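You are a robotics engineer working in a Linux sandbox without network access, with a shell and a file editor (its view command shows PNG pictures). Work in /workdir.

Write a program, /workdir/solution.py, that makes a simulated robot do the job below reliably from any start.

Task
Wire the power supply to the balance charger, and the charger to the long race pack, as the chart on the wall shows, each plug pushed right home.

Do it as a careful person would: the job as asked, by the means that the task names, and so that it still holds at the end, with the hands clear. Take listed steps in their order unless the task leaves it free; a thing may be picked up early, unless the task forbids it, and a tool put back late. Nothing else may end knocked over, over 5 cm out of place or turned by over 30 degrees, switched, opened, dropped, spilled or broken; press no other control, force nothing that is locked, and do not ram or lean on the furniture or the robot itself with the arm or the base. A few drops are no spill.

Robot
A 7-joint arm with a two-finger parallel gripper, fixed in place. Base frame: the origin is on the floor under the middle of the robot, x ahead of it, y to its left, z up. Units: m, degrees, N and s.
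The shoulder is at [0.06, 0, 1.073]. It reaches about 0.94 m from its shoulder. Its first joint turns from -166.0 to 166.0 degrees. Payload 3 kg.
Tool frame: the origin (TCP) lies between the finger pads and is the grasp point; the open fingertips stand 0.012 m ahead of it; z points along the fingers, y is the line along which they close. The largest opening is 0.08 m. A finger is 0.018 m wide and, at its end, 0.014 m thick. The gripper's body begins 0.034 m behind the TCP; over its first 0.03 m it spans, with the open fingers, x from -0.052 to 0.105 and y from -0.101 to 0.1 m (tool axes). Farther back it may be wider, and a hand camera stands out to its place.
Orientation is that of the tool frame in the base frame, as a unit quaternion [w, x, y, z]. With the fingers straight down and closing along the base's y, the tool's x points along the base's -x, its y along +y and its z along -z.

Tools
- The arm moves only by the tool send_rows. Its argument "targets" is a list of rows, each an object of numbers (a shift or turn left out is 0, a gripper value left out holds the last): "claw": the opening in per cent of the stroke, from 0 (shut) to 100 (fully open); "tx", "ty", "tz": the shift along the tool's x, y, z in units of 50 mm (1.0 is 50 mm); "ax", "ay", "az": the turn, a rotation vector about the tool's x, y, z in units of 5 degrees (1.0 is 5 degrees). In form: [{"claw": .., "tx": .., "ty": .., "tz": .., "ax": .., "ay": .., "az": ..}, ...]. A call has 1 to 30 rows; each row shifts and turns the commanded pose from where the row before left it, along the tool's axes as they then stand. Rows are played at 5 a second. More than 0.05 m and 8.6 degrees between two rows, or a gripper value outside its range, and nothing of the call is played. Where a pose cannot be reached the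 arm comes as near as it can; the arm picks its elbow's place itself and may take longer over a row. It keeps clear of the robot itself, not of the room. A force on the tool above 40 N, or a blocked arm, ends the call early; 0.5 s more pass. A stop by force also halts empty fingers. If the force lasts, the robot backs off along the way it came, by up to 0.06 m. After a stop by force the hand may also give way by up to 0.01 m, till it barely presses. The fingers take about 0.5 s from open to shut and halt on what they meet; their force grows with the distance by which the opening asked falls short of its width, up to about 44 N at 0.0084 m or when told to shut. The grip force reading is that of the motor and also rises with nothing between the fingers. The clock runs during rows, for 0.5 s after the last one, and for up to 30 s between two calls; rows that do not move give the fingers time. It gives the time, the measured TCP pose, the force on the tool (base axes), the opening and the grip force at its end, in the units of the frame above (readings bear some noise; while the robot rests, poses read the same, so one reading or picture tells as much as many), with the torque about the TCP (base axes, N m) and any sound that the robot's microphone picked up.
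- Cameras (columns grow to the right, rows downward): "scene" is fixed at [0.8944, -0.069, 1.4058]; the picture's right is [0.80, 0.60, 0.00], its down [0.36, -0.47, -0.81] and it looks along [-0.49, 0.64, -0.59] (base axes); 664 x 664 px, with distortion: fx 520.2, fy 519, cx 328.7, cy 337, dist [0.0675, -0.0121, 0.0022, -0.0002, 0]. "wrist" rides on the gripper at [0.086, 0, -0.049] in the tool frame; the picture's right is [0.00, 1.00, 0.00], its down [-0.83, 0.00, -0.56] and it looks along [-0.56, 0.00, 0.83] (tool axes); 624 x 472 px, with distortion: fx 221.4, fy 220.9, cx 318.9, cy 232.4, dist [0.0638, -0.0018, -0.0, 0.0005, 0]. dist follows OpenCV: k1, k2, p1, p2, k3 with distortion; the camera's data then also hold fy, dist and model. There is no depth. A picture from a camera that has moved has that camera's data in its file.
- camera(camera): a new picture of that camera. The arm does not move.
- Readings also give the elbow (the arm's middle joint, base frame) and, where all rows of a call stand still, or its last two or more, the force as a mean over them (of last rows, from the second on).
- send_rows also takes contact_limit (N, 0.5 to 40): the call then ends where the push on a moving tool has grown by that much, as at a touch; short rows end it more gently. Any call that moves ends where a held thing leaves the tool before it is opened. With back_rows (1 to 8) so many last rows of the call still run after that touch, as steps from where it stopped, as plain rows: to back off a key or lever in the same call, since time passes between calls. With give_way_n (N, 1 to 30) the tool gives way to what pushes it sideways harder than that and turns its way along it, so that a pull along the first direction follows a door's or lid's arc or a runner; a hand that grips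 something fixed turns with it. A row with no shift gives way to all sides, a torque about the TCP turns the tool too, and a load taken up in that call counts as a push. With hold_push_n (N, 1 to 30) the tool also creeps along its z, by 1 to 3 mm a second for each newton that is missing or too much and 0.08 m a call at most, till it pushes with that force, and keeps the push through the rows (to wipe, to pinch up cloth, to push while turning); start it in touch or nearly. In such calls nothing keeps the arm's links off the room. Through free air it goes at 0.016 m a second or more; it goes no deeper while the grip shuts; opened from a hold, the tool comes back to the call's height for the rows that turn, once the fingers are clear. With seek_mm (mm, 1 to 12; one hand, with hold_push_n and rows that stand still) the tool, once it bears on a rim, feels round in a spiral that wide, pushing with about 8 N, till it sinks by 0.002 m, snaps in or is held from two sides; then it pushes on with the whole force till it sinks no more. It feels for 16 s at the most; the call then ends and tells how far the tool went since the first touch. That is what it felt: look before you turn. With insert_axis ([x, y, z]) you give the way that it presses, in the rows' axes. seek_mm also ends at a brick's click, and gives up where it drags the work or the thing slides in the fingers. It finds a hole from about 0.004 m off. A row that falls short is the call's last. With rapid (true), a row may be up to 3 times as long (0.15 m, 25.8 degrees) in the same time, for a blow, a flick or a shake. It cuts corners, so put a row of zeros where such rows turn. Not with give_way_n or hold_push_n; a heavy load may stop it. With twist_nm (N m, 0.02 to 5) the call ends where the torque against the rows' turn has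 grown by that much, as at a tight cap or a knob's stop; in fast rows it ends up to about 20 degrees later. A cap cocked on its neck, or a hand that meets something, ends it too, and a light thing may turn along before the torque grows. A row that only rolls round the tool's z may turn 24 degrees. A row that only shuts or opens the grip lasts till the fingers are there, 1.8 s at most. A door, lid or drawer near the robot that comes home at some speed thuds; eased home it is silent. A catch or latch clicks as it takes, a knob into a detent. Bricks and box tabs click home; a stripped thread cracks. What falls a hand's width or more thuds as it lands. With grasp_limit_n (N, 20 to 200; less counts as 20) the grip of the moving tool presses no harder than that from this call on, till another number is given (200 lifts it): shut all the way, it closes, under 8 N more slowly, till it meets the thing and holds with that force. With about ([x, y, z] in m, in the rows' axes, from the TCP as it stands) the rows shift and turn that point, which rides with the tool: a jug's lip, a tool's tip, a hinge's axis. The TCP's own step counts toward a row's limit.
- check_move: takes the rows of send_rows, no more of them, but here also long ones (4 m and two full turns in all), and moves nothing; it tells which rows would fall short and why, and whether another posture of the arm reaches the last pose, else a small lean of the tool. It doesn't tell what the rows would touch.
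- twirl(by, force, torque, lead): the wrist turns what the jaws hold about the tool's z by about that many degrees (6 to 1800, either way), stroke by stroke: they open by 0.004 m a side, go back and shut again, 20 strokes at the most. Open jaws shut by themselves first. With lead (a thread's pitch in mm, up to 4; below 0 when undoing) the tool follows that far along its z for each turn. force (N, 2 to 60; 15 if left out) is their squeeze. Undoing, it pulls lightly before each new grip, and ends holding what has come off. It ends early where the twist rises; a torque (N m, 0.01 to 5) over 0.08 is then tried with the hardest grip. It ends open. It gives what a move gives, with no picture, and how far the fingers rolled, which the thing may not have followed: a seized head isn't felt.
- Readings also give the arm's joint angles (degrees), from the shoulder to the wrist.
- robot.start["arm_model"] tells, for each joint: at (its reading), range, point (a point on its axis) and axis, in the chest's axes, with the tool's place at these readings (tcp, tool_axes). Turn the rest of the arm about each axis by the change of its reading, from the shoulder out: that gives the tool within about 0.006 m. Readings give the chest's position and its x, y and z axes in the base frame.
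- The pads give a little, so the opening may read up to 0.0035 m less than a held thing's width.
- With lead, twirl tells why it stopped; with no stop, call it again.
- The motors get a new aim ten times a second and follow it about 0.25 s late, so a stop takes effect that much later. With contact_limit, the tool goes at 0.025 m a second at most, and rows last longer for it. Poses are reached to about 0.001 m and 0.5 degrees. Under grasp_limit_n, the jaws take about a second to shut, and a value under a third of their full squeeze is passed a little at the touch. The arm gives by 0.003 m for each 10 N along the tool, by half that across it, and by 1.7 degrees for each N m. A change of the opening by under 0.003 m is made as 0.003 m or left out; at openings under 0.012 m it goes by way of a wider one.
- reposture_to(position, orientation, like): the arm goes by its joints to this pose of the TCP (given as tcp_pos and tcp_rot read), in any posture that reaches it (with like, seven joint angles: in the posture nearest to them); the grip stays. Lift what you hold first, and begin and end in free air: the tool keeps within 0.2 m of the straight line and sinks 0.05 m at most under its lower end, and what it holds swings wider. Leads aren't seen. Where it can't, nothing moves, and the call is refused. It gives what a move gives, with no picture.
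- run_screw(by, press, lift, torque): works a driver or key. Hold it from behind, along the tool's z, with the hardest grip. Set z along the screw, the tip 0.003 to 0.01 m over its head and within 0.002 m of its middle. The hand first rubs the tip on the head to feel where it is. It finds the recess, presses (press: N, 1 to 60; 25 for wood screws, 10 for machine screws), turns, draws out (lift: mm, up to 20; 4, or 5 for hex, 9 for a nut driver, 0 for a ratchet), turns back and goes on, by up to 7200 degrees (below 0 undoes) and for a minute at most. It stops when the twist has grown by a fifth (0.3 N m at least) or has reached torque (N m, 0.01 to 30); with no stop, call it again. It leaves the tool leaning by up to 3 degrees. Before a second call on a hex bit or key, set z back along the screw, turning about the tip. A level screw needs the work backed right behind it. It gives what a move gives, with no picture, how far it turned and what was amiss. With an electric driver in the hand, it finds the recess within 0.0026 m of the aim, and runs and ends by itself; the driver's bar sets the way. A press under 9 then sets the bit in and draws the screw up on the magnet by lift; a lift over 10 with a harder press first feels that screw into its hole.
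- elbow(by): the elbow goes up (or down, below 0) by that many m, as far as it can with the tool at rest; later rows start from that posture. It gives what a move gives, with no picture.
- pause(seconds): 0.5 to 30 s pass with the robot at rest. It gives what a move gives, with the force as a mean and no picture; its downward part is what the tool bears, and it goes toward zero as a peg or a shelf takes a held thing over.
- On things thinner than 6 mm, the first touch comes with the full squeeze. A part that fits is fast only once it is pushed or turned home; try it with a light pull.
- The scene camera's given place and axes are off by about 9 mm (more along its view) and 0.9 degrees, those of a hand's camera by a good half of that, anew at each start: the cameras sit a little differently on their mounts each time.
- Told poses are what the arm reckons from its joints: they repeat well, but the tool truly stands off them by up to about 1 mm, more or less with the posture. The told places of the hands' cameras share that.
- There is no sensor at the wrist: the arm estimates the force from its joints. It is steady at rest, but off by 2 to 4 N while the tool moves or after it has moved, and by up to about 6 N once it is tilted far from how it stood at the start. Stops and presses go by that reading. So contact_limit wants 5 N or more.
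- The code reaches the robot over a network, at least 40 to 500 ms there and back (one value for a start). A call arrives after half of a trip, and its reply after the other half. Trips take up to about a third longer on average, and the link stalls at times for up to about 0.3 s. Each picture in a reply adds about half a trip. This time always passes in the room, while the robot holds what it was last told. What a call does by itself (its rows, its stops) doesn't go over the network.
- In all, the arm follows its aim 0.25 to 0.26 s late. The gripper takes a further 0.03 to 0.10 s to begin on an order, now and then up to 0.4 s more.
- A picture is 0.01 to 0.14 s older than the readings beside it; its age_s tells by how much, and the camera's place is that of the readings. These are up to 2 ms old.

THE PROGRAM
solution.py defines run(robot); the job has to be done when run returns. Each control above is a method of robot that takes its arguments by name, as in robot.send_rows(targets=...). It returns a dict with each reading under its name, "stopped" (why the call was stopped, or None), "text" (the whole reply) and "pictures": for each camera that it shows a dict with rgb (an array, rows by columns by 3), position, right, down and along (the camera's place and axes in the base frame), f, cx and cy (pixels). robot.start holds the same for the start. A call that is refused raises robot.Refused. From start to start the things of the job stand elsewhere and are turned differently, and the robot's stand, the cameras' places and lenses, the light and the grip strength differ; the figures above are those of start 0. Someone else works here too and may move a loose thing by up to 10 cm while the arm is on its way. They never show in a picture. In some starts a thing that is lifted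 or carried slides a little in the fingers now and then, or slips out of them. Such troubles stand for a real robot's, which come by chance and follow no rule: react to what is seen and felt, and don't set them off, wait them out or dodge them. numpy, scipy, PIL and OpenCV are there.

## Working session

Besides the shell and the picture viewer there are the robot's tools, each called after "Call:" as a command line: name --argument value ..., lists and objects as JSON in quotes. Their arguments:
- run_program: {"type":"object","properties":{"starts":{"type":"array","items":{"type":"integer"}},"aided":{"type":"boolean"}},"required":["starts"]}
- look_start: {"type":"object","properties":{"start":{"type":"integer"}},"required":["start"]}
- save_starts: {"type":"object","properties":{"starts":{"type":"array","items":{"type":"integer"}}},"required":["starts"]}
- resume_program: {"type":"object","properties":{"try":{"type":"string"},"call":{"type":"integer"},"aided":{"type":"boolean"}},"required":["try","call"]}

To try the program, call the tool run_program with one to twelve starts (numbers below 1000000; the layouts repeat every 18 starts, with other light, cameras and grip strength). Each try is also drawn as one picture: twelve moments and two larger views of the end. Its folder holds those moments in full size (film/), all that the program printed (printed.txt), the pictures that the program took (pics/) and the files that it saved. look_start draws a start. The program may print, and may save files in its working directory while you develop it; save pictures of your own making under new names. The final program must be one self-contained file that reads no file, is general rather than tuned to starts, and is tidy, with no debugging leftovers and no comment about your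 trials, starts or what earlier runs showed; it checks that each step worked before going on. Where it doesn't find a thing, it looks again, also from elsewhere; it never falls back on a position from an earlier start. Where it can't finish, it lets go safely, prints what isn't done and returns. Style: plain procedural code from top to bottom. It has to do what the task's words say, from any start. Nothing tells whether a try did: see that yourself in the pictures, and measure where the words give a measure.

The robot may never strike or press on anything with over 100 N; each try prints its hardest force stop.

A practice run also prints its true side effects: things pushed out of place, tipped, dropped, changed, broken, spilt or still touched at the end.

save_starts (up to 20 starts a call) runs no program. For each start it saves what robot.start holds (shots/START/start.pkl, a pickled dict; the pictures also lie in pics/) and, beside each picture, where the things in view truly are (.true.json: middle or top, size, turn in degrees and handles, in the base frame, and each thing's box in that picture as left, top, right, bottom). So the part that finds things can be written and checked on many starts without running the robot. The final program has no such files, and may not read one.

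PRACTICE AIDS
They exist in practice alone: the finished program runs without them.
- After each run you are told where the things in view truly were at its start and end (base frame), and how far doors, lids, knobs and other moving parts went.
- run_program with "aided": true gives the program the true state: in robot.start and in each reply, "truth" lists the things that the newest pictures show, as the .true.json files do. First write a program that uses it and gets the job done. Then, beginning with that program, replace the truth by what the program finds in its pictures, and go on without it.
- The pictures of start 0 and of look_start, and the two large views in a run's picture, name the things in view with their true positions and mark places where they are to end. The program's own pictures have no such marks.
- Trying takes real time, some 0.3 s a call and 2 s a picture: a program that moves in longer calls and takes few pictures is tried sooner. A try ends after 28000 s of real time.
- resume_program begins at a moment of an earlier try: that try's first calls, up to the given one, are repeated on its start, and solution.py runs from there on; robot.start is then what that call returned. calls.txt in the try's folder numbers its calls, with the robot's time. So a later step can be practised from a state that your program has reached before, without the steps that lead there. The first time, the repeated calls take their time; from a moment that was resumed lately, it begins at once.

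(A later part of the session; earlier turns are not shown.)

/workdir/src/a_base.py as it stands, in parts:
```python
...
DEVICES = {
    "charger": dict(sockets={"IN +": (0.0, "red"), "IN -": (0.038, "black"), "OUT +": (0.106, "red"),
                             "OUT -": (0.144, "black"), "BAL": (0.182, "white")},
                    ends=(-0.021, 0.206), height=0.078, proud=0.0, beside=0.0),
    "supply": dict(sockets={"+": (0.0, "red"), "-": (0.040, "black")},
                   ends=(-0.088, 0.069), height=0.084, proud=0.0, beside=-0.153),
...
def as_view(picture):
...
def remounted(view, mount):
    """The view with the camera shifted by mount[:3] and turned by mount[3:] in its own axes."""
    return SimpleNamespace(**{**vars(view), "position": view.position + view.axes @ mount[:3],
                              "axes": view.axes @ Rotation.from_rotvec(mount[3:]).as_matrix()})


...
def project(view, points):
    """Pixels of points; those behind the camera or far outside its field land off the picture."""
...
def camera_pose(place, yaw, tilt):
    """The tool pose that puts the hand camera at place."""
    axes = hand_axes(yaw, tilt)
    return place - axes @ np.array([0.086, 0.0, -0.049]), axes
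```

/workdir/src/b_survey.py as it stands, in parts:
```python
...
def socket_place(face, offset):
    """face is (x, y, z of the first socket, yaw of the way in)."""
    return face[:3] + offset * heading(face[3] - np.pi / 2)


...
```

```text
truly, at the start (base frame, m): red charging lead middle [0.126, 0.64, 0.753]; red lead plug middle [0.151, 0.752, 0.755], turned -34.0 degrees; red lead plug middle [0.22, 0.704, 0.755], turned -34.0 degrees; black charging lead middle [0.219, 0.514, 0.753]; black lead plug middle [0.274, 0.614, 0.755], turned -50.0 degrees; black lead plug middle [0.327, 0.549, 0.755], turned -50.0 degrees; red charging lead middle [0.357, 0.381, 0.753]; red lead plug middle [0.388, 0.491, 0.755], turned -37.0 degrees; red lead plug middle [0.455, 0.44, 0.755], turned -37.0 degrees; white charging lead middle [0.549, 0.295, 0.753]; white lead plug middle [0.561, 0.399, 0.755], turned -30.0 degrees; white lead plug middle [0.634, 0.357, 0.755], turned -30.0 degrees; black charging lead middle [0.398, 0.26, 0.752]; black lead plug middle [0.481, 0.338, 0.755], turned -69.0 degrees; black lead plug middle [0.512, 0.259, 0.755], turned -69.0 degrees
truly, at the end (base frame, m): red charging lead middle [0.126, 0.64, 0.753]; red lead plug middle [0.151, 0.752, 0.755], turned -34.0 degrees; red lead plug middle [0.22, 0.704, 0.755], turned -34.0 degrees; black charging lead middle [0.219, 0.514, 0.753]; black lead plug middle [0.274, 0.614, 0.755], turned -50.0 degrees; black lead plug middle [0.327, 0.549, 0.755], turned -50.0 degrees; red charging lead middle [0.357, 0.381, 0.753]; red lead plug middle [0.388, 0.491, 0.755], turned -37.0 degrees; red lead plug middle [0.455, 0.44, 0.755], turned -37.0 degrees; white charging lead middle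 [0.549, 0.295, 0.753]; white lead plug middle [0.561, 0.399, 0.755], turned -30.0 degrees; white lead plug middle [0.634, 0.357, 0.755], turned -30.0 degrees; black charging lead middle [0.398, 0.26, 0.752]; black lead plug middle [0.481, 0.338, 0.755], turned -69.0 degrees; black lead plug middle [0.512, 0.259, 0.755], turned -69.0 degrees
 by 0.002 m and 50.0 degrees; another posture of the arm reaches the last pose)', 'truth': [{'name': 'red charging lead', 'centre': [0.126, 0.64, 0.753], 'corners': [[0.078, 0.612, 0.752], [0.126, 0.584, 0.752], [0.204, 0.68, 0.755], [0.134, 0.727, 0.755]], 'top_z': 0.755}, {'name': 'red lead plug', 'centre': [0.151, 0.752, 0.755], 'size': [0.012, 0.011, 0.045], 'yaw': -34.0, 'tilt': 90, 'foot_top_z': [0.75, 0.761]}, {'name': 'red lead plug', 'centre': [0.22, 0.704, 0.755], 'size': [0.012, 0.011, 0.045], 'yaw': -34.0, 'tilt': 90, 'foot_top_z': [0.75, 0.761]}, {'name': 'black charging lead', 'centre': [0.219, 0.514, 0.753], 'corners': [[0.207, 0.46, 0.752], [0.304, 0.53, 0.755], [0.251, 0.595, 0.755], [0.161, 0.508, 0.752]], 'top_z': 0.755}, {'name': 'black lead plug', 'centre': [0.274, 0.614, 0.755], 'size': [0.012, 0.011, 0.045], 'yaw': -50.0, 'tilt': 90, 'foot_top_z': [0.75, 0.761]}, {'name': 'black lead plug', 'centre': [0.327, 0.549, 0.755], 'size': [0.012, 0.011, 0.045], 'yaw': -50.0, 'tilt': 90, 'foot_top_z': [0.75, 0.761]}, {'name': 'red charging lead', 'centre': [0.357, 0.381, 0.753], 'corners': [[0.308, 0.356, 0.752], [0.354, 0.325, 0.752], [0.437, 0.416, 0.755], [0.37, 0.467, 0.755]], 'top_z': 0.755}, {'name': 'red lead plug', 'centre': [0.388, 0.491, 0.755], 'size': [0.012, 0.011, 0.045], 'yaw': -37.0, 'tilt': 90, 'foot_top_z': [0.75, 0.761]}, {'name': 'red lead plug', 'centre': [0.455, 0.44, 0.755], 'size': [0.012, 0.011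, 0.045], 'yaw': -37.0, 'tilt': 90, 'foot_top_z': [0.75, 0.761]}, {'name': 'white charging lead', 'centre': [0.549, 0.295, 0.753], 'corners': [[0.488, 0.298, 0.752], [0.58, 0.242, 0.752], [0.62, 0.334, 0.755], [0.548, 0.376, 0.755]], 'top_z': 0.755}, {'name': 'white lead plug', 'centre': [0.561, 0.399, 0.755], 'size': [0.012, 0.011, 0.039], 'yaw': -30.0, 'tilt': 90, 'foot_top_z': [0.75, 0.761]}, {'name': 'white lead plug', 'centre': [0.634, 0.357, 0.755], 'size': [0.012, 0.011, 0.039], 'yaw': -30.0, 'tilt': 90, 'foot_top_z': [0.75, 0.761]}, {'name': 'black charging lead', 'centre': [0.398, 0.26, 0.752], 'corners': [[0.37, 0.212, 0.75], [0.484, 0.249, 0.755], [0.454, 0.327, 0.755], [0.341, 0.273, 0.751]], 'top_z': 0.755}, {'name': 'black lead plug', 'centre': [0.481, 0.338, 0.755], 'size': [0.012, 0.011, 0.045], 'yaw': -69.0, 'tilt': 90, 'foot_top_z': [0.75, 0.761]}, {'name': 'black lead plug', 'centre': [0.512, 0.259, 0.755], 'size': [0.012, 0.011, 0.045], 'yaw': -69.0, 'tilt': 90, 'foot_top_z': [0.75, 0.761]}], 'pictures': {}}

start 8: the program ran to its end; ended at 53 s after 35 calls; force stops 0; side effects: none; picture: runs/005_start8/film.png
truly, at the start (base frame, m): red charging lead middle [-0.006, 0.67, 0.752]; red lead plug middle [0.081, 0.744, 0.755], turned -71.0 degrees; red lead plug middle [0.108, 0.664, 0.755], turned -71.0 degrees; black charging lead middle [0.221, 0.466, 0.752]; black lead plug middle [0.23, 0.579, 0.755], turned -26.0 degrees; black lead plug middle [0.305, 0.543, 0.755], turned -26.0 degrees; red charging lead middle [0.261, 0.537, 0.753]; red lead plug middle [0.301, 0.648, 0.755], turned -49.0 degrees; red lead plug middle [0.357, 0.585, 0.755], turned -49.0 degrees; white charging lead middle [0.378, 0.391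, 0.753]; white lead plug middle [0.382, 0.502, 0.755], turned -24.0 degrees; white lead plug middle [0.458, 0.467, 0.755], turned -24.0 degrees; black charging lead middle [0.505, 0.272, 0.753]; black lead plug middle [0.565, 0.368, 0.755], turned -53.0 degrees; black lead plug middle [0.615, 0.301, 0.755], turned -53.0 degrees
truly, at the end (base frame, m): red charging lead middle [-0.006, 0.67, 0.752]; red lead plug middle [0.081, 0.744, 0.755], turned -71.0 degrees; red lead plug middle [0.108, 0.664, 0.755], turned -71.0 degrees; black charging lead middle [0.221, 0.466, 0.752]; black lead plug middle [0.23, 0.579, 0.755], turned -26.0 degrees; black lead plug middle [0.305, 0.543, 0.755], turned -26.0 degrees; red charging lead middle [0.261, 0.537, 0.753]; red lead plug middle [0.301, 0.648, 0.755], turned -49.0 degrees; red lead plug middle [0.357, 0.585, 0.755], turned -49.0 degrees; white charging lead middle [0.378, 0.391, 0.753]; white lead plug middle [0.382, 0.502, 0.755], turned -24.0 degrees; white lead plug middle [0.458, 0.467, 0.755], turned -24.0 degrees; black charging lead middle [0.505, 0.272, 0.753]; black lead plug middle [0.565, 0.368, 0.755], turned -53.0 degrees; black lead plug middle [0.615, 0.301, 0.755], turned -53.0 degrees
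m and 57.0 degrees; another posture of the arm reaches the last pose)', 'truth': [{'name': 'red charging lead', 'centre': [-0.006, 0.67, 0.752], 'corners': [[-0.045, 0.628, 0.75], [0.08, 0.655, 0.755], [0.053, 0.735, 0.755], [-0.061, 0.677, 0.751]], 'top_z': 0.755}, {'name': 'red lead plug', 'centre': [0.081, 0.744, 0.755], 'size': [0.012, 0.011, 0.045], 'yaw': -71.0, 'tilt': 90, 'foot_top_z': [0.75, 0.761]}, {'name': 'red lead plug', 'centre': [0.108, 0.664, 0.755], 'size': [0.012, 0.011, 0.045], 'yaw': -71.0, 'tilt': 90, 'foot_top_z': [0.75, 0.761]}, {'name': 'black charging lead', 'centre': [0.221, 0.466, 0.752], 'corners': [[0.171, 0.437, 0.751], [0.233, 0.412, 0.752], [0.292, 0.516, 0.755], [0.217, 0.553, 0.755]], 'top_z': 0.755}, {'name': 'black lead plug', 'centre': [0.23, 0.579, 0.755], 'size': [0.012, 0.011, 0.045], 'yaw': -26.0, 'tilt': 90, 'foot_top_z': [0.75, 0.761]}, {'name': 'black lead plug', 'centre': [0.305, 0.543, 0.755], 'size': [0.012, 0.011, 0.045], 'yaw': -26.0, 'tilt': 90, 'foot_top_z': [0.75, 0.761]}, {'name': 'red charging lead', 'centre': [0.261, 0.537, 0.753], 'corners': [[0.217, 0.508, 0.752], [0.267, 0.477, 0.756], [0.335, 0.566, 0.755], [0.279, 0.629, 0.755]], 'top_z': 0.756}, {'name': 'red lead plug', 'centre': [0.301, 0.648, 0.755], 'size': [0.012, 0.011, 0.045], 'yaw': -49.0, 'tilt': 90, 'foot_top_z': [0.75, 0.761]}, {'name': 'red lead plug', 'centre': [0.357, 0.585, 0.755], 'size': [0.012, 0.011, 0.045], 'yaw': -49.0, 'tilt': 90, 'foot_top_z': [0.75, 0.761]}, {'name': 'white charging lead', 'centre': [0.378, 0.391, 0.753], 'corners': [[0.328, 0.361, 0.752], [0.391, 0.337, 0.752], [0.447, 0.443, 0.755], [0.371, 0.478, 0.755]], 'top_z': 0.755}, {'name': 'white lead plug', 'centre': [0.382, 0.502, 0.755], 'size': [0.012, 0.011, 0.039], 'yaw':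 -24.0, 'tilt': 90, 'foot_top_z': [0.75, 0.761]}, {'name': 'white lead plug', 'centre': [0.458, 0.467, 0.755], 'size': [0.012, 0.011, 0.039], 'yaw': -24.0, 'tilt': 90, 'foot_top_z': [0.75, 0.761]}, {'name': 'black charging lead', 'centre': [0.505, 0.272, 0.753], 'corners': [[0.49, 0.219, 0.752], [0.591, 0.283, 0.755], [0.541, 0.351, 0.755], [0.447, 0.269, 0.752]], 'top_z': 0.755}, {'name': 'black lead plug', 'centre': [0.565, 0.368, 0.755], 'size': [0.012, 0.011, 0.045], 'yaw': -53.0, 'tilt': 90, 'foot_top_z': [0.75, 0.761]}, {'name': 'black lead plug', 'centre': [0.615, 0.301, 0.755], 'size': [0.012, 0.011, 0.045], 'yaw': -53.0, 'tilt': 90, 'foot_top_z': [0.75, 0.761]}], 'pictures': {}}

start 9: the program ran to its end; ended at 44 s after 37 calls; force stops 0; side effects: none; picture: runs/005_start9/film.png
truly, at the start (base frame, m): red charging lead middle [0.112, 0.545, 0.753]; red lead plug middle [0.142, 0.655, 0.755], turned -37.0 degrees; red lead plug middle [0.209, 0.604, 0.755], turned -37.0 degrees; black charging lead middle [0.241, 0.451, 0.753]; black lead plug middle [0.255, 0.564, 0.755], turned -29.0 degrees; black lead plug middle [0.329, 0.524, 0.755], turned -29.0 degrees; red charging lead middle [0.441, 0.3, 0.753]; red lead plug middle [0.479, 0.406, 0.755], turned -39.0 degrees; red lead plug middle [0.544, 0.353, 0.755], turned -39.0 degrees; white charging lead middle [0.465, 0.29, 0.753]; white lead plug middle [0.515, 0.389, 0.755], turned -49.0 degrees; white lead plug middle [0.57, 0.326, 0.755], turned -49.0 degrees; black charging lead middle [0.402, 0.182, 0.752]; black lead plug middle [0.485, 0.261, 0.755], turned -68.0 degrees; black lead plug middle [0.516, 0.182, 0.755], turned -68.0 degrees
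truly, at the end (base frame, m): red charging lead middle [0.112, 0.545, 0.753]; red lead plug middle [0.142, 0.655, 0.755], turned -37.0 degrees; red lead plug middle [0.209, 0.604, 0.755], turned -37.0 degrees; black charging lead middle [0.241, 0.451, 0.753]; black lead plug middle [0.255, 0.564, 0.755], turned -29.0 degrees; black lead plug middle [0.329, 0.524, 0.755], turned -29.0 degrees; red charging lead middle [0.441, 0.3, 0.753]; red lead plug middle [0.479, 0.406, 0.755], turned -39.0 degrees; red lead plug middle [0.544, 0.353, 0.755], turned -39.0 degrees; white charging lead middle [0.465, 0.29, 0.753]; white lead plug middle [0.515, 0.389, 0.755], turned -49.0 degrees; white lead plug middle [0.57, 0.326, 0.755], turned -49.0 degrees; black charging lead middle [0.402, 0.182, 0.752]; black lead plug middle [0.485, 0.261, 0.755], turned -68.0 degrees; black lead plug middle [0.516, 0.182, 0.755], turned -68.0 degrees
 by 0.0 m and 33.0 degrees; another posture of the arm reaches the last pose)', 'truth': [{'name': 'red charging lead', 'centre': [0.112, 0.545, 0.753], 'corners': [[0.063, 0.519, 0.752], [0.105, 0.488, 0.752], [0.192, 0.58, 0.755], [0.125, 0.631, 0.755]], 'top_z': 0.755}, {'name': 'red lead plug', 'centre': [0.142, 0.655, 0.755], 'size': [0.012, 0.011, 0.045], 'yaw': -37.0, 'tilt': 90, 'foot_top_z': [0.75, 0.761]}, {'name': 'red lead plug', 'centre': [0.209, 0.604, 0.755], 'size': [0.012, 0.011, 0.045], 'yaw': -37.0, 'tilt': 90, 'foot_top_z': [0.75, 0.761]}, {'name': 'black charging lead', 'centre': [0.241, 0.451, 0.753], 'corners': [[0.19, 0.424, 0.752], [0.25, 0.397, 0.752], [0.315, 0.498, 0.755], [0.241, 0.538, 0.755]], 'top_z': 0.755}, {'name': 'black lead plug', 'centre': [0.255, 0.564, 0.755], 'size': [0.012, 0.011, 0.045], 'yaw': -29.0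, 'tilt': 90, 'foot_top_z': [0.75, 0.761]}, {'name': 'black lead plug', 'centre': [0.329, 0.524, 0.755], 'size': [0.012, 0.011, 0.045], 'yaw': -29.0, 'tilt': 90, 'foot_top_z': [0.75, 0.761]}, {'name': 'red charging lead', 'centre': [0.441, 0.3, 0.753], 'corners': [[0.388, 0.281, 0.752], [0.429, 0.246, 0.755], [0.525, 0.33, 0.755], [0.46, 0.383, 0.755]], 'top_z': 0.755}, {'name': 'red lead plug', 'centre': [0.479, 0.406, 0.755], 'size': [0.012, 0.011, 0.045], 'yaw': -39.0, 'tilt': 90, 'foot_top_z': [0.75, 0.761]}, {'name': 'red lead plug', 'centre': [0.544, 0.353, 0.755], 'size': [0.012, 0.011, 0.045], 'yaw': -39.0, 'tilt': 90, 'foot_top_z': [0.75, 0.761]}, {'name': 'white charging lead', 'centre': [0.465, 0.29, 0.753], 'corners': [[0.455, 0.236, 0.752], [0.55, 0.309, 0.755], [0.495, 0.372, 0.755], [0.408, 0.283, 0.752]], 'top_z': 0.755}, {'name': 'white lead plug', 'centre': [0.515, 0.389, 0.755], 'size': [0.012, 0.011, 0.039], 'yaw': -49.0, 'tilt': 90, 'foot_top_z': [0.75, 0.761]}, {'name': 'white lead plug', 'centre': [0.57, 0.326, 0.755], 'size': [0.012, 0.011, 0.039], 'yaw': -49.0, 'tilt': 90, 'foot_top_z': [0.75, 0.761]}, {'name': 'black charging lead', 'centre': [0.402, 0.182, 0.752], 'corners': [[0.374, 0.135, 0.749], [0.489, 0.171, 0.755], [0.457, 0.249, 0.756], [0.346, 0.195, 0.751]], 'top_z': 0.756}, {'name': 'black lead plug', 'centre': [0.485, 0.261, 0.755], 'size': [0.012, 0.011, 0.045], 'yaw': -68.0, 'tilt': 89, 'foot_top_z': [0.75, 0.761]}, {'name': 'black lead plug', 'centre': [0.516, 0.182, 0.755], 'size': [0.012, 0.011, 0.045], 'yaw': -68.0, 'tilt': 90, 'foot_top_z': [0.75, 0.761]}], 'pictures': {}}

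start 10: the program ran to its end; ended at 61 s after 37 calls; force stops 0; side effects: none; picture: runs/005_start10/film.png
truly, at the start (base frame, m): red charging lead middle [0.065, 0.674, 0.753]; red lead plug middle [0.07, 0.787, 0.755], turned -24.0 degrees; red lead plug middle [0.147, 0.753, 0.755], turned -24.0 degrees; black charging lead middle [0.187, 0.588, 0.753]; black lead plug middle [0.231, 0.693, 0.755], turned -44.0 degrees; black lead plug middle [0.291, 0.634, 0.755], turned -44.0 degrees; red charging lead middle [0.226, 0.442, 0.754]; red lead plug middle [0.268, 0.552, 0.755], turned -39.0 degrees; red lead plug middle [0.317, 0.496, 0.755], turned -36.0 degrees; white charging lead middle [0.276, 0.375, 0.753]; white lead plug middle [0.344, 0.452, 0.755], turned -64.0 degrees; white lead plug middle [0.39, 0.392, 0.755], turned -63.0 degrees; black charging lead middle [0.492, 0.212, 0.753]; black lead plug middle [0.519, 0.323, 0.755], turned -35.0 degrees; black lead plug middle [0.588, 0.274, 0.755], turned -35.0 degrees
truly, at the end (base frame, m): red charging lead middle [0.065, 0.674, 0.753]; red lead plug middle [0.07, 0.787, 0.755], turned -24.0 degrees; red lead plug middle [0.147, 0.753, 0.755], turned -24.0 degrees; black charging lead middle [0.187, 0.588, 0.753]; black lead plug middle [0.231, 0.693, 0.755], turned -44.0 degrees; black lead plug middle [0.291, 0.634, 0.755], turned -44.0 degrees; red charging lead middle [0.226, 0.442, 0.754]; red lead plug middle [0.268, 0.552, 0.755], turned -39.0 degrees; red lead plug middle [0.317, 0.496, 0.755], turned -36.0 degrees; white charging lead middle [0.276, 0.375, 0.753]
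 by 0.002 m and 57.0 degrees; another posture of the arm reaches the last pose)', 'truth': [{'name': 'red charging lead', 'centre': [0.065, 0.674, 0.753], 'corners': [[0.023, 0.638, 0.752], [0.07, 0.616, 0.752], [0.135, 0.726, 0.755], [0.058, 0.761, 0.755]], 'top_z': 0.755}, {'name': 'red lead plug', 'centre': [0.07, 0.787, 0.755], 'size': [0.012, 0.011, 0.045], 'yaw': -24.0, 'tilt': 90, 'foot_top_z': [0.75, 0.761]}, {'name': 'red lead plug', 'centre': [0.147, 0.753, 0.755], 'size': [0.012, 0.011, 0.045], 'yaw': -24.0, 'tilt': 90, 'foot_top_z': [0.75, 0.761]}, {'name': 'black charging lead', 'centre': [0.187, 0.588, 0.753], 'corners': [[0.13, 0.577, 0.752], [0.181, 0.533, 0.752], [0.27, 0.613, 0.755], [0.21, 0.672, 0.755]], 'top_z': 0.755}, {'name': 'black lead plug', 'centre': [0.231, 0.693, 0.755], 'size': [0.012, 0.011, 0.045], 'yaw': -44.0, 'tilt': 90, 'foot_top_z': [0.75, 0.761]}, {'name': 'black lead plug', 'centre': [0.291, 0.634, 0.755], 'size': [0.012, 0.011, 0.045], 'yaw': -44.0, 'tilt': 90, 'foot_top_z': [0.75, 0.761]}, {'name': 'red charging lead', 'centre': [0.226, 0.442, 0.754], 'corners': [[0.176, 0.418, 0.754], [0.224, 0.385, 0.756], [0.3, 0.472, 0.755], [0.249, 0.529, 0.755]], 'top_z': 0.757}, {'name': 'red lead plug', 'centre': [0.268, 0.552, 0.755], 'size': [0.012, 0.011, 0.045], 'yaw': -39.0, 'tilt': 90, 'foot_top_z': [0.75, 0.761]}, {'name': 'red lead plug', 'centre': [0.317, 0.496, 0.755], 'size': [0.012, 0.011, 0.045], 'yaw': -36.0, 'tilt': 90, 'foot_top_z': [0.75, 0.761]}, {'name': 'white charging lead', 'centre': [0.276, 0.375, 0.753], 'corners': [[0.253, 0.327, 0.752], [0.366, 0.38, 0.755], [0.32, 0.441, 0.755], [0.215, 0.377, 0.752]], 'top_z': 0.756}, {'name': 'white lead plug', 'centre': [0.344, 0.452, 0.755], 'size': [0.012, 0.011, 0.039], 'yaw':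 -64.0, 'tilt': 90, 'foot_top_z': [0.75, 0.761]}, {'name': 'white lead plug', 'centre': [0.39, 0.392, 0.755], 'size': [0.012, 0.011, 0.039], 'yaw': -63.0, 'tilt': 90, 'foot_top_z': [0.75, 0.761]}, {'name': 'black charging lead', 'centre': [0.492, 0.212, 0.753], 'corners': [[0.438, 0.192, 0.752], [0.495, 0.157, 0.752], [0.57, 0.25, 0.755], [0.502, 0.299, 0.755]], 'top_z': 0.755}, {'name': 'black lead plug', 'centre': [0.519, 0.323, 0.755], 'size': [0.012, 0.011, 0.045], 'yaw': -35.0, 'tilt': 90, 'foot_top_z': [0.75, 0.761]}, {'name': 'black lead plug', 'centre': [0.588, 0.274, 0.755], 'size': [0.012, 0.011, 0.045], 'yaw': -35.0, 'tilt': 90, 'foot_top_z': [0.75, 0.761]}], 'pictures': {}}

start 13: the program ran to its end; ended at 40 s after 35 calls; force stops 0; side effects: none; picture: runs/005_start13/film.png
truly, at the start (base frame, m): red charging lead middle [-0.032, 0.522, 0.751]; red lead plug middle [0.026, 0.62, 0.755], turned -52.0 degrees; red lead plug middle [0.077, 0.554, 0.755], turned -52.0 degrees; black charging lead middle [0.135, 0.51, 0.753]; black lead plug middle [0.181, 0.609, 0.755], turned -46.0 degrees; black lead plug middle [0.239, 0.562, 0.755], turned -45.0 degrees; red charging lead middle [0.156, 0.504, 0.753]; red lead plug middle [0.223, 0.6, 0.755], turned -57.0 degrees; red lead plug middle [0.264, 0.526, 0.755], turned -52.0 degrees; white charging lead middle [0.29, 0.352, 0.753]; white lead plug middle [0.302, 0.462, 0.755], turned -29.0 degrees; white lead plug middle [0.376, 0.422, 0.755], turned -29.0 degrees; black charging lead middle [0.299, 0.259, 0.753]; black lead plug middle [0.39, 0.328, 0.755], turned -73.0 degrees; black lead plug middle [0.411, 0.247, 0.755], turned -75.0 degrees; teal club t-shirt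 middle [0.711, 0.014, 0.798], its own corners (two of the hem, then the upper outer ends) [[0.783, -0.047, 0.757], [0.69, 0.008, 0.756], [0.859, 0.048, 0.766], [0.718, -0.078, 0.755]], the middle of its top edge [0.656, 0.115, 0.758], 12% lying open
truly, at the end (base frame, m): red charging lead middle [-0.032, 0.522, 0.751]; red lead plug middle [0.026, 0.62, 0.755], turned -52.0 degrees; red lead plug middle [0.077, 0.554, 0.755], turned -52.0 degrees; black charging lead middle [0.135, 0.51, 0.753]; black lead plug middle [0.181, 0.609, 0.755], turned -46.0 degrees; black lead plug middle [0.239, 0.562, 0.755], turned -45.0 degrees; red charging lead middle [0.156, 0.504, 0.753]; red lead plug middle [0.223, 0.6, 0.755], turned -57.0 degrees; red lead plug middle [0.264, 0.526, 0.755], turned -52.0 degrees; white charging lead middle [0.29, 0.352, 0.753]; white lead plug middle [0.302, 0.462, 0.755], turned -29.0 degrees; white lead plug middle [0.376, 0.422, 0.755], turned -29.0 degrees; black charging lead middle [0.299, 0.259, 0.753]; black lead plug middle [0.39, 0.328, 0.755], turned -73.0 degrees; black lead plug middle [0.411, 0.247, 0.755], turned -75.0 degrees
by 0.0 m and 42.0 degrees; another posture of the arm reaches the last pose)', 'truth': [{'name': 'red charging lead', 'centre': [-0.032, 0.522, 0.751], 'corners': [[-0.05, 0.469, 0.746], [0.054, 0.535, 0.755], [0.003, 0.602, 0.755], [-0.086, 0.51, 0.747]], 'top_z': 0.755}, {'name': 'red lead plug', 'centre': [0.026, 0.62, 0.755], 'size': [0.012, 0.011, 0.045], 'yaw': -52.0, 'tilt': 90, 'foot_top_z': [0.75, 0.761]}, {'name': 'red lead plug', 'centre': [0.077, 0.554, 0.755], 'size': [0.012, 0.011, 0.045], 'yaw': -52.0, 'tilt': 90, 'foot_top_z': [0.75, 0.761]}, {'name': 'black charging lead', 'centre':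 [0.135, 0.51, 0.753], 'corners': [[0.078, 0.496, 0.752], [0.127, 0.457, 0.755], [0.219, 0.541, 0.755], [0.159, 0.589, 0.755]], 'top_z': 0.755}, {'name': 'black lead plug', 'centre': [0.181, 0.609, 0.755], 'size': [0.012, 0.011, 0.045], 'yaw': -46.0, 'tilt': 90, 'foot_top_z': [0.75, 0.761]}, {'name': 'black lead plug', 'centre': [0.239, 0.562, 0.755], 'size': [0.012, 0.011, 0.045], 'yaw': -45.0, 'tilt': 90, 'foot_top_z': [0.75, 0.761]}, {'name': 'red charging lead', 'centre': [0.156, 0.504, 0.753], 'corners': [[0.14, 0.45, 0.752], [0.241, 0.508, 0.755], [0.198, 0.584, 0.755], [0.102, 0.499, 0.752]], 'top_z': 0.755}, {'name': 'red lead plug', 'centre': [0.223, 0.6, 0.755], 'size': [0.012, 0.011, 0.045], 'yaw': -57.0, 'tilt': 90, 'foot_top_z': [0.75, 0.761]}, {'name': 'red lead plug', 'centre': [0.264, 0.526, 0.755], 'size': [0.012, 0.011, 0.045], 'yaw': -52.0, 'tilt': 90, 'foot_top_z': [0.75, 0.761]}, {'name': 'white charging lead', 'centre': [0.29, 0.352, 0.753], 'corners': [[0.238, 0.326, 0.752], [0.299, 0.298, 0.752], [0.363, 0.398, 0.755], [0.29, 0.439, 0.755]], 'top_z': 0.755}, {'name': 'white lead plug', 'centre': [0.302, 0.462, 0.755], 'size': [0.012, 0.011, 0.039], 'yaw': -29.0, 'tilt': 90, 'foot_top_z': [0.75, 0.761]}, {'name': 'white lead plug', 'centre': [0.376, 0.422, 0.755], 'size': [0.012, 0.011, 0.039], 'yaw': -29.0, 'tilt': 90, 'foot_top_z': [0.75, 0.761]}, {'name': 'black charging lead', 'centre': [0.299, 0.259, 0.753], 'corners': [[0.266, 0.214, 0.751], [0.383, 0.24, 0.755], [0.361, 0.319, 0.756], [0.244, 0.277, 0.753]], 'top_z': 0.756}, {'name': 'black lead plug', 'centre': [0.39, 0.328, 0.755], 'size': [0.012, 0.011, 0.045], 'yaw': -73.0, 'tilt': 89, 'foot_top_z': [0.75, 0.761]}, {'name': 'black lead plug', 'centre': [0.411, 0.247, 0.755], 'size': [0.012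, 0.011, 0.045], 'yaw': -75.0, 'tilt': 90, 'foot_top_z': [0.75, 0.761]}], 'pictures': {}}

start 15: the program ran to its end; ended at 63 s after 37 calls; force stops 0; side effects: none; picture: runs/005_start15/film.png
truly, at the start (base frame, m): red charging lead middle [-0.09, 0.624, 0.752]; red lead plug middle [-0.008, 0.703, 0.755], turned -68.0 degrees; red lead plug middle [0.024, 0.625, 0.755], turned -68.0 degrees; black charging lead middle [0.096, 0.611, 0.753]; black lead plug middle [0.191, 0.673, 0.755], turned -79.0 degrees; black lead plug middle [0.208, 0.59, 0.755], turned -79.0 degrees; red charging lead middle [0.243, 0.439, 0.753]; red lead plug middle [0.276, 0.548, 0.755], turned -39.0 degrees; red lead plug middle [0.342, 0.496, 0.755], turned -39.0 degrees; white charging lead middle [0.348, 0.309, 0.753]; white lead plug middle [0.375, 0.417, 0.755], turned -36.0 degrees; white lead plug middle [0.442, 0.367, 0.755], turned -36.0 degrees; black charging lead middle [0.303, 0.216, 0.752]; black lead plug middle [0.347, 0.32, 0.756], turned -45.0 degrees; black lead plug middle [0.408, 0.262, 0.755], turned -45.0 degrees; teal club t-shirt middle [0.676, 0.049, 0.798], its own corners (two of the hem, then the upper outer ends) [[0.748, -0.012, 0.757], [0.655, 0.043, 0.756], [0.824, 0.084, 0.766], [0.682, -0.042, 0.755]], the middle of its top edge [0.62, 0.15, 0.758], 12% lying open
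truly, at the end (base frame, m): red charging lead middle [-0.09, 0.624, 0.752]; red lead plug middle [-0.008, 0.703, 0.755], turned -68.0 degrees; red lead plug middle [0.024, 0.625, 0.755], turned -68.0 degrees; black charging lead middle [0.096, 0.611, 0.753]; black lead plug middle [0.191, 0.673, 0.755], turned -79.0 degrees; black lead plug middle [0.208, 0.59, 0.755], turned -79.0 degrees; red charging lead middle [0.243, 0.439, 0.753]; red lead plug middle [0.276, 0.548, 0.755], turned -39.0 degrees; red lead plug middle [0.342, 0.496, 0.755], turned -39.0 degrees; white charging lead middle [0.348, 0.309, 0.753]; white lead plug middle [0.375, 0.417, 0.755], turned -36.0 degrees; black charging lead middle [0.303, 0.216, 0.752]; black lead plug middle [0.347, 0.32, 0.756], turned -45.0 degrees; black lead plug middle [0.408, 0.262, 0.755], turned -45.0 degrees
nd 55.0 degrees; another posture of the arm reaches the last pose)', 'truth': [{'name': 'red charging lead', 'centre': [-0.09, 0.624, 0.752], 'corners': [[-0.122, 0.577, 0.751], [-0.004, 0.614, 0.755], [-0.035, 0.692, 0.755], [-0.145, 0.627, 0.752]], 'top_z': 0.755}, {'name': 'red lead plug', 'centre': [-0.008, 0.703, 0.755], 'size': [0.012, 0.011, 0.045], 'yaw': -68.0, 'tilt': 90, 'foot_top_z': [0.75, 0.761]}, {'name': 'red lead plug', 'centre': [0.024, 0.625, 0.755], 'size': [0.012, 0.011, 0.045], 'yaw': -68.0, 'tilt': 90, 'foot_top_z': [0.75, 0.761]}, {'name': 'black charging lead', 'centre': [0.096, 0.611, 0.753], 'corners': [[0.06, 0.569, 0.752], [0.179, 0.585, 0.755], [0.162, 0.667, 0.755], [0.042, 0.633, 0.752]], 'top_z': 0.755}, {'name': 'black lead plug', 'centre': [0.191, 0.673, 0.755], 'size': [0.012, 0.011, 0.045], 'yaw': -79.0, 'tilt': 90, 'foot_top_z': [0.75, 0.761]}, {'name': 'black lead plug',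 'centre': [0.208, 0.59, 0.755], 'size': [0.012, 0.011, 0.045], 'yaw': -79.0, 'tilt': 90, 'foot_top_z': [0.75, 0.761]}, {'name': 'red charging lead', 'centre': [0.243, 0.439, 0.753], 'corners': [[0.193, 0.415, 0.752], [0.234, 0.383, 0.752], [0.323, 0.473, 0.755], [0.258, 0.525, 0.755]], 'top_z': 0.755}, {'name': 'red lead plug', 'centre': [0.276, 0.548, 0.755], 'size': [0.012, 0.011, 0.045], 'yaw': -39.0, 'tilt': 90, 'foot_top_z': [0.75, 0.761]}, {'name': 'red lead plug', 'centre': [0.342, 0.496, 0.755], 'size': [0.012, 0.011, 0.045], 'yaw': -39.0, 'tilt': 90, 'foot_top_z': [0.75, 0.761]}, {'name': 'white charging lead', 'centre': [0.348, 0.309, 0.753], 'corners': [[0.293, 0.29, 0.752], [0.349, 0.254, 0.752], [0.427, 0.346, 0.755], [0.359, 0.395, 0.755]], 'top_z': 0.755}, {'name': 'white lead plug', 'centre': [0.375, 0.417, 0.755], 'size': [0.012, 0.011, 0.039], 'yaw': -36.0, 'tilt': 90, 'foot_top_z': [0.75, 0.761]}, {'name': 'white lead plug', 'centre': [0.442, 0.367, 0.755], 'size': [0.012, 0.011, 0.039], 'yaw': -36.0, 'tilt': 90, 'foot_top_z': [0.75, 0.761]}, {'name': 'black charging lead', 'centre': [0.303, 0.216, 0.752], 'corners': [[0.247, 0.204, 0.749], [0.297, 0.161, 0.75], [0.387, 0.241, 0.755], [0.326, 0.299, 0.756]], 'top_z': 0.757}, {'name': 'black lead plug', 'centre': [0.347, 0.32, 0.756], 'size': [0.012, 0.011, 0.045], 'yaw': -45.0, 'tilt': 88, 'foot_top_z': [0.749, 0.762]}, {'name': 'black lead plug', 'centre': [0.408, 0.262, 0.755], 'size': [0.012, 0.011, 0.045], 'yaw': -45.0, 'tilt': 90, 'foot_top_z': [0.75, 0.761]}], 'pictures': {}}

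start 16: the program ran to its end; ended at 48 s after 35 calls; force stops 0; side effects: none; picture: runs/005_start16/film.png
truly, at the start (base frame, m): red charging lead middle [0.064, 0.621, 0.752]; red lead plug middle [0.155, 0.69, 0.755], turned -75.0 degrees; red lead plug middle [0.177, 0.609, 0.755], turned -75.0 degrees; black charging lead middle [0.301, 0.573, 0.753]; black lead plug middle [0.3, 0.687, 0.755], turned -21.0 degrees; black lead plug middle [0.378, 0.657, 0.755], turned -21.0 degrees; red charging lead middle [0.327, 0.468, 0.753]; red lead plug middle [0.392, 0.561, 0.755], turned -57.0 degrees; red lead plug middle [0.438, 0.491, 0.755], turned -56.0 degrees; white charging lead middle [0.322, 0.359, 0.753]; white lead plug middle [0.371, 0.459, 0.756], turned -50.0 degrees; white lead plug middle [0.428, 0.392, 0.755], turned -50.0 degrees; black charging lead middle [0.371, 0.261, 0.75]; black lead plug middle [0.469, 0.318, 0.755], turned -81.0 degrees; black lead plug middle [0.482, 0.235, 0.755], turned -81.0 degrees
truly, at the end (base frame, m): red charging lead middle [0.064, 0.621, 0.752]; red lead plug middle [0.155, 0.69, 0.755], turned -75.0 degrees; red lead plug middle [0.177, 0.609, 0.755], turned -75.0 degrees; black charging lead middle [0.301, 0.573, 0.753]; black lead plug middle [0.3, 0.687, 0.755], turned -21.0 degrees; black lead plug middle [0.378, 0.657, 0.755], turned -21.0 degrees; red charging lead middle [0.327, 0.468, 0.753]; red lead plug middle [0.392, 0.561, 0.755], turned -57.0 degrees; red lead plug middle [0.438, 0.491, 0.755], turned -56.0 degrees; white charging lead middle [0.322, 0.359, 0.753]; white lead plug middle [0.371, 0.459, 0.756], turned -50.0 degrees; white lead plug middle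 [0.428, 0.392, 0.755], turned -50.0 degrees; black charging lead middle [0.371, 0.261, 0.75]; black lead plug middle [0.469, 0.318, 0.755], turned -81.0 degrees; black lead plug middle [0.482, 0.235, 0.755], turned -81.0 degrees
y 0.002 m and 50.0 degrees; another posture of the arm reaches the last pose)', 'truth': [{'name': 'red charging lead', 'centre': [0.064, 0.621, 0.752], 'corners': [[0.023, 0.581, 0.751], [0.148, 0.601, 0.755], [0.126, 0.682, 0.755], [0.009, 0.631, 0.752]], 'top_z': 0.755}, {'name': 'red lead plug', 'centre': [0.155, 0.69, 0.755], 'size': [0.012, 0.011, 0.045], 'yaw': -75.0, 'tilt': 90, 'foot_top_z': [0.75, 0.761]}, {'name': 'red lead plug', 'centre': [0.177, 0.609, 0.755], 'size': [0.012, 0.011, 0.045], 'yaw': -75.0, 'tilt': 90, 'foot_top_z': [0.75, 0.761]}, {'name': 'black charging lead', 'centre': [0.301, 0.573, 0.753], 'corners': [[0.254, 0.54, 0.752], [0.318, 0.52, 0.752], [0.368, 0.629, 0.755], [0.289, 0.659, 0.755]], 'top_z': 0.755}, {'name': 'black lead plug', 'centre': [0.3, 0.687, 0.755], 'size': [0.012, 0.011, 0.045], 'yaw': -21.0, 'tilt': 90, 'foot_top_z': [0.75, 0.761]}, {'name': 'black lead plug', 'centre': [0.378, 0.657, 0.755], 'size': [0.012, 0.011, 0.045], 'yaw': -21.0, 'tilt': 90, 'foot_top_z': [0.75, 0.761]}, {'name': 'red charging lead', 'centre': [0.327, 0.468, 0.753], 'corners': [[0.3, 0.418, 0.752], [0.414, 0.475, 0.755], [0.368, 0.545, 0.755], [0.271, 0.461, 0.752]], 'top_z': 0.755}, {'name': 'red lead plug', 'centre': [0.392, 0.561, 0.755], 'size': [0.012, 0.011, 0.045], 'yaw': -57.0, 'tilt': 90, 'foot_top_z': [0.75, 0.761]}, {'name': 'red lead plug', 'centre': [0.438, 0.491, 0.755], 'size': [0.012, 0.011, 0.045], 'yaw': -56.0, 'tilt': 90, 'foot_top_z': [0.75, 0.761]}, {'name': 'white charging lead', 'centre': [0.322, 0.359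, 0.753], 'corners': [[0.311, 0.304, 0.751], [0.407, 0.375, 0.755], [0.351, 0.442, 0.756], [0.265, 0.352, 0.751]], 'top_z': 0.757}, {'name': 'white lead plug', 'centre': [0.371, 0.459, 0.756], 'size': [0.012, 0.011, 0.039], 'yaw': -50.0, 'tilt': 88, 'foot_top_z': [0.75, 0.762]}, {'name': 'white lead plug', 'centre': [0.428, 0.392, 0.755], 'size': [0.012, 0.011, 0.039], 'yaw': -50.0, 'tilt': 90, 'foot_top_z': [0.75, 0.761]}, {'name': 'black charging lead', 'centre': [0.371, 0.261, 0.75], 'corners': [[0.334, 0.221, 0.743], [0.452, 0.23, 0.755], [0.44, 0.314, 0.755], [0.319, 0.286, 0.749]], 'top_z': 0.755}, {'name': 'black lead plug', 'centre': [0.469, 0.318, 0.755], 'size': [0.012, 0.011, 0.045], 'yaw': -81.0, 'tilt': 90, 'foot_top_z': [0.75, 0.761]}, {'name': 'black lead plug', 'centre': [0.482, 0.235, 0.755], 'size': [0.012, 0.011, 0.045], 'yaw': -81.0, 'tilt': 90, 'foot_top_z': [0.75, 0.761]}], 'pictures': {}}
```

```bash
cd /workdir; ls runs
```

```text
002_start1
003_start4
004_start4
005_start0
005_start1
005_start10
005_start13
005_start15
005_start16
005_start2
005_start4
005_start6
005_start7
005_start8
005_start9
```

```bash
cd /workdir; for s in 0 1 2 4 6 7 8 9 10 13 15 16; do echo "== $s"; head -5 runs/005_start$s/printed.txt | cut -c1-110 | tr '\n' '|' | sed 's/guess err \(-\?0\....\)[0-9]* \(-\?0\....\)[0-9]*/g \1 \2/'; echo; grep False runs/005_start$s/printed.txt | cut -c1-250; done; sed -n 6,15p runs/005_start10/printed.txt | cut -c1-330
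```

```text
== 0
g 0.005 -0.000|mount [-0.0007  0.0037  0.0116] [ 0.8   1.06 -1.22] bench 0.7503676171022841 31.5|charger [0.3774 0.6637 0.792 ] 46.25 0.0 0.0|supply [0.2705 0.7731 0.7922] 46.41 -0.1528 0.0051|pack [0.5882 0.4534 0.7929] 46.18 0.2978 -0.0061|
== 1
g -0.002 -0.012|mount [ 0.0023  0.0015 -0.0052] [ 0.3  -0.21  0.14] bench 0.7488286123817166 31.8|charger [0.275  0.6314 0.7906] 45.02 0.0 0.0|supply [0.167  0.7398 0.7907] 45.06 -0.153 0.0002|pack [0.4853 0.4203 0.7912] 44.95 0.298 -0.0007|
== 2
g -0.019 0.009|mount [-0.0027  0.0026  0.009 ] [0.41 0.55 0.17] bench 0.750296389924807 31.9|charger [0.3797 0.5959 0.7918] 45.56 0.0 0.0|supply [0.2717 0.7045 0.7924] 45.65 -0.1532 0.0019|pack [0.5901 0.3845 0.7927] 45.5 0.2982 -0.0037|
== 4
g 0.016 -0.012|mount [ 0.0013 -0.0021  0.005 ] [-0.05  0.12 -0.14] bench 0.7478402443240524 39.3|charger [0.5917 0.3021 0.7896] -0.15 0.0 0.0|supply [0.5911 0.4554 0.7898] -0.01 -0.1533 -0.001|pack [0.5907 0.0043 0.7901] -0.14 0.2978 -0.0002|
== 6
g 0.000 -0.010|mount [-0.0009 -0.0044  0.0054] [ 0.19  0.81 -0.27] bench 0.7499695456788575 30.7|charger [0.2734 0.7014 0.7916] 45.46 0.0 0.0|supply [0.1656 0.8101 0.792 ] 45.57 -0.1531 0.0019|pack [0.4836 0.4904 0.7924] 45.36 0.2979 -0.0029|
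== 7
g 0.013 -0.029|mount [-0.0011  0.0071 -0.0017] [-0.25 -0.22 -0.21] bench 0.749690350321406 34.3|charger [0.4154 0.6322 0.7914] 44.85 0.0 0.0|supply [0.307  0.7401 0.7915] 45.0 -0.153 -0.0007|pack [0.6256 0.4209 0.7922] 44.81 0.298 0.0|
== 8
g -0.017 0.000|mount [0.0069 0.005  0.006 ] [-0.   -0.01  0.24] bench 0.7471226093652625 35.5|charger [0.3475 0.6995 0.789 ] 44.8 0.0 0.0|supply [0.2396 0.8078 0.7888] 44.99 -0.1529 -0.0003|pack [0.5571 0.4882 0.7896] 44.69 0.2976 -0.0002|
== 9
g -0.005 0.007|mount [ 0.0006 -0.0003 -0.0035] [ 0.02 -0.19 -0.13] bench 0.7499090524203812 31.9|charger [0.4154 0.5586 0.7915] 45.24 0.0 0.0|supply [0.3074 0.6668 0.7917] 45.25 -0.1529 0.0008|pack [0.6254 0.3473 0.7925] 45.14 0.2979 -0.0022|
== 10
g 0.021 0.009|mount [-0.0058  0.0031  0.0066] [ 0.22  0.87 -0.96] bench 0.7490305540476837 40.9|charger [0.3089 0.6658 0.7908] 45.62 0.0 0.0|supply [0.2012 0.7745 0.7909] 45.72 -0.153 0.0024|pack [0.5194 0.4548 0.7914] 45.58 0.298 -0.0036|
== 13
g -0.003 -0.004|mount [0.0049 0.0052 0.0071] [ 0.74  0.97 -1.32] bench 0.756768147660322 28.8|charger [0.3054 0.5947 0.7982] 46.51 0.0 0.0|supply [0.1986 0.7042 0.7984] 46.68 -0.1528 0.0059|pack [0.5155 0.3835 0.7997] 46.45 0.2978 -0.0086|
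== 15
g -0.002 0.021|mount [ 0.0038 -0.0016  0.0003] [ 0.27  0.72 -0.32] bench 0.7491574344104123 42.5|charger [0.2759 0.6306 0.7909] 45.17 0.0 0.0|supply [0.1677 0.7389 0.7911] 45.3 -0.1531 0.0005|pack [0.4862 0.4195 0.7914] 45.09 0.298 -0.0015|
== 16
g -0.006 -0.015|mount [-0.001  -0.0073  0.0047] [-0.37 -0.83  0.32] bench 0.742128552996905 33.8|charger [0.4209 0.6284 0.7836] 43.52 0.0 0.0|supply [0.3113 0.7352 0.7844] 43.57 -0.1529 -0.0059|pack [0.6299 0.416  0.7844] 43.43 0.2979 0.0053|
0.35 0.12 True None [-0.0003  0.0001  0.0002] [27.1, 30.0, 14.8, 101.3, -9.3, 64.8, 0.6]
0.28 0.2 True None [ 0.0001 -0.0001 -0.0004] [28.3, 15.3, 18.5, 124.0, -6.3, 51.6, 5.3]
0.15 0.12 True None [0.0003 0.001  0.0005] [39.7, 33.0, 20.9, 97.8, -8.5, 66.1, 18.0]
0.08 0.2 True None [ 0.0002  0.0004 -0.0002] [42.7, 22.0, 24.7, 115.6, -6.6, 53.8, 25.6]
-0.05 0.12 True None [0.001  0.0009 0.0004] [56.5, 46.5, 23.6, 76.2, -10.2, 73.6, 34.0]
-0.12 0.2 True None [ 0.0009 -0.0005 -0.0001] [61.0, 37.9, 25.6, 91.3, -10.9, 62.1, 43.2]
-0.22 0.12 True None [ 0.0033 -0.0214  0.0014] [77.2, 72.7, 21.7, 26.9, -11.5, 92.7, 41.1]
{'stopped': None, 'text': 'would fall short: row 1 (row 1: the arm is stretched; short by 0.3 m and 0.0 degrees; no clear posture reaches the last pose from here)', 'would fall short': 'row 1 (row 1: the arm is stretched; short by 0.3 m and 0.0 degrees; no clear posture reaches the last pose from here)', 'truth': [{'name': 'red 
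{'stopped': None, 'text': 'every row is in reach', 'every row is in reach': '', 'truth': [{'name': 'red charging lead', 'centre': [0.065, 0.674, 0.753], 'corners': [[0.023, 0.638, 0.752], [0.07, 0.616, 0.752], [0.135, 0.726, 0.755], [0.058, 0.761, 0.755]], 'top_z': 0.755}, {'name': 'red lead plug', 'centre': [0.07, 0.787, 0.755]
{'stopped': None, 'text': 'would fall short: row 1 (row 1: joint 7 at its end (1 is at the shoulder); short by 0.002 m and 57.0 degrees; another posture of the arm reaches the last pose)', 'would fall short': 'row 1 (row 1: joint 7 at its end (1 is at the shoulder); short by 0.002 m and 57.0 degrees; another posture of the arm r
```

```bash
cd /workdir; cat > my/design.py <<'EOF'
import pickle,time
exec(open('src/a_base.py').read()+open('src/b_survey.py').read())
w=as_view(pickle.load(open('shots/0/start.pkl','rb'))['pictures']['wrist'])
M=np.array([[0,1,0],[-0.829,0,-0.559],[-0.559,0,0.829]]).T
faces={k:np.array([0,-d['beside'],0.042,0]) for k,d in DEVICES.items()}
def mk(u,v,h,yaw,tilt):
    p,R=camera_pose(np.array([-v,-u,h]),np.radians(yaw),np.radians(tilt))
    return SimpleNamespace(**{**vars(w),'position':np.array([-v,-u,h]),'axes':R@M}),p,R
def info(vw,only=None):
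    view,p,R=mk(*vw)
    if p[2]<0.108 and p[0]>-0.05 or p[2]<0.075: return None
    S=[]
    for i,(k,d) in enumerate(DEVICES.items()):
        if only and k!=only: continue
        for off,c in d['sockets'].values():
            X=socket_place(faces[k],off); uv=project(view,X); r=X-view.position; D=np.linalg.norm(r)
            if 20<uv[0]<604 and 20<uv[1]<452 and (uv[1]<295 or abs(uv[0]-319)>60+(uv[1]-295)*0.45) and D<0.27 and r[0]/D>0.45: S.append((i,k,off))
    if not S: return np.zeros((18,18))
    def f(x):
        v=remounted(view,x[:6]); v.position=v.position+x[18:21]
        v.axes=Rotation.from_rotvec(x[21:24]).as_matrix()@v.axes
        return np.concatenate([project(v,socket_place(faces[k]+x[6+4*i:10+4*i],off)) for i,k,off in S])
    J=np.array([(f(e*1e-6)-f(e*0))/1e-6 for e in np.eye(24)]).T
    C=np.eye(len(J))*0.15**2+J[:,18:21]@J[:,18:21].T*0.00012**2+J[:,21:]@J[:,21:].T*np.radians(0.04)**2
    return J[:,:18].T@np.linalg.solve(C,J[:,:18])
P0=np.diag([1/.005**2]*3+[1/.01**2]*3+[1]*12)
def sd(Is): return np.sqrt(np.diag(np.linalg.inv(P0+sum(Is))))
def show(s): print('mount',(s[:3]*1e3).round(2),np.degrees(s[3:6]).round(2),[( (f[:3]*1e3).round(2).tolist(),np.degrees(f[3]).round(2).item()) for f in s[6:].reshape(3,4)])
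def cost(s): return (s[:3]**2).sum()*1e6+(np.degrees(s[3:6])**2).sum()*9+(s[6:].reshape(3,4)[:,:3]**2).sum()*1e6+(np.degrees(s[9::4])**2).sum()
if __name__=='__main__':
    old=[]
    for k,mid in (('charger',.091),('supply',-.133),('pack',.342)):
        for sw,t,D in ((0,15,.17),(-30,28,.16),(30,0,.16),(-15,5,.16)):
            sl=np.radians(51-.8*t); old.append(info((mid+D*np.cos(sl)*np.sin(np.radians(sw)),D*np.cos(sl)*np.cos(np.radians(sw)),.042+D*np.sin(sl),sw,t),k))
    show(sd([o for o in old if o is not None]))
    rng=np.random.default_rng(0)
    C=[(round(rng.uniform(-.22,.42),2),round(rng.uniform(.08,.22),2),round(rng.uniform(.1,.22),2),int(rng.integers(-8,9)*5),int(rng.integers(-3,7)*5)) for _ in range(3000)]
    I=[info(c) for c in C]; C=[c for c,i in zip(C,I) if i is not None]; I=[i for i in I if i is not None]
    sel=list(rng.choice(len(C),9))
    for it in range(3):
        for k in range(len(sel)):
            rest=sum(I[j] for n,j in enumerate(sel) if n!=k)
            sel[k]=int(np.argmin([cost(sd([rest,i])) for i in I]))
    show(sd([I[j] for j in sel])); print(sorted(C[j] for j in sel))
EOF
python3 my/design.py
```

```text
mount [0.59 0.46 0.34] [0.12 0.18 0.18] [([0.47, 0.24, 0.48], 0.25), ([0.24, 0.25, 0.5], 0.3), ([0.3, 0.24, 0.48], 0.26)]
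mount [0.13 0.14 0.13] [0.04 0.03 0.02] [([0.12, 0.12, 0.17], 0.04), ([0.16, 0.14, 0.19], 0.1), ([0.14, 0.13, 0.17], 0.07)]
[(-0.19, 0.11, 0.15, 35, -15), (-0.09, 0.08, 0.15, -30, 25), (0.0, 0.1, 0.12, -40, 30), (0.01, 0.12, 0.15, 30, -10), (0.07, 0.12, 0.12, 10, 30), (0.14, 0.12, 0.16, -25, -15), (0.24, 0.1, 0.15, 35, 30), (0.34, 0.09, 0.12, 25, 30), (0.37, 0.14, 0.15, -35, -15)]
```

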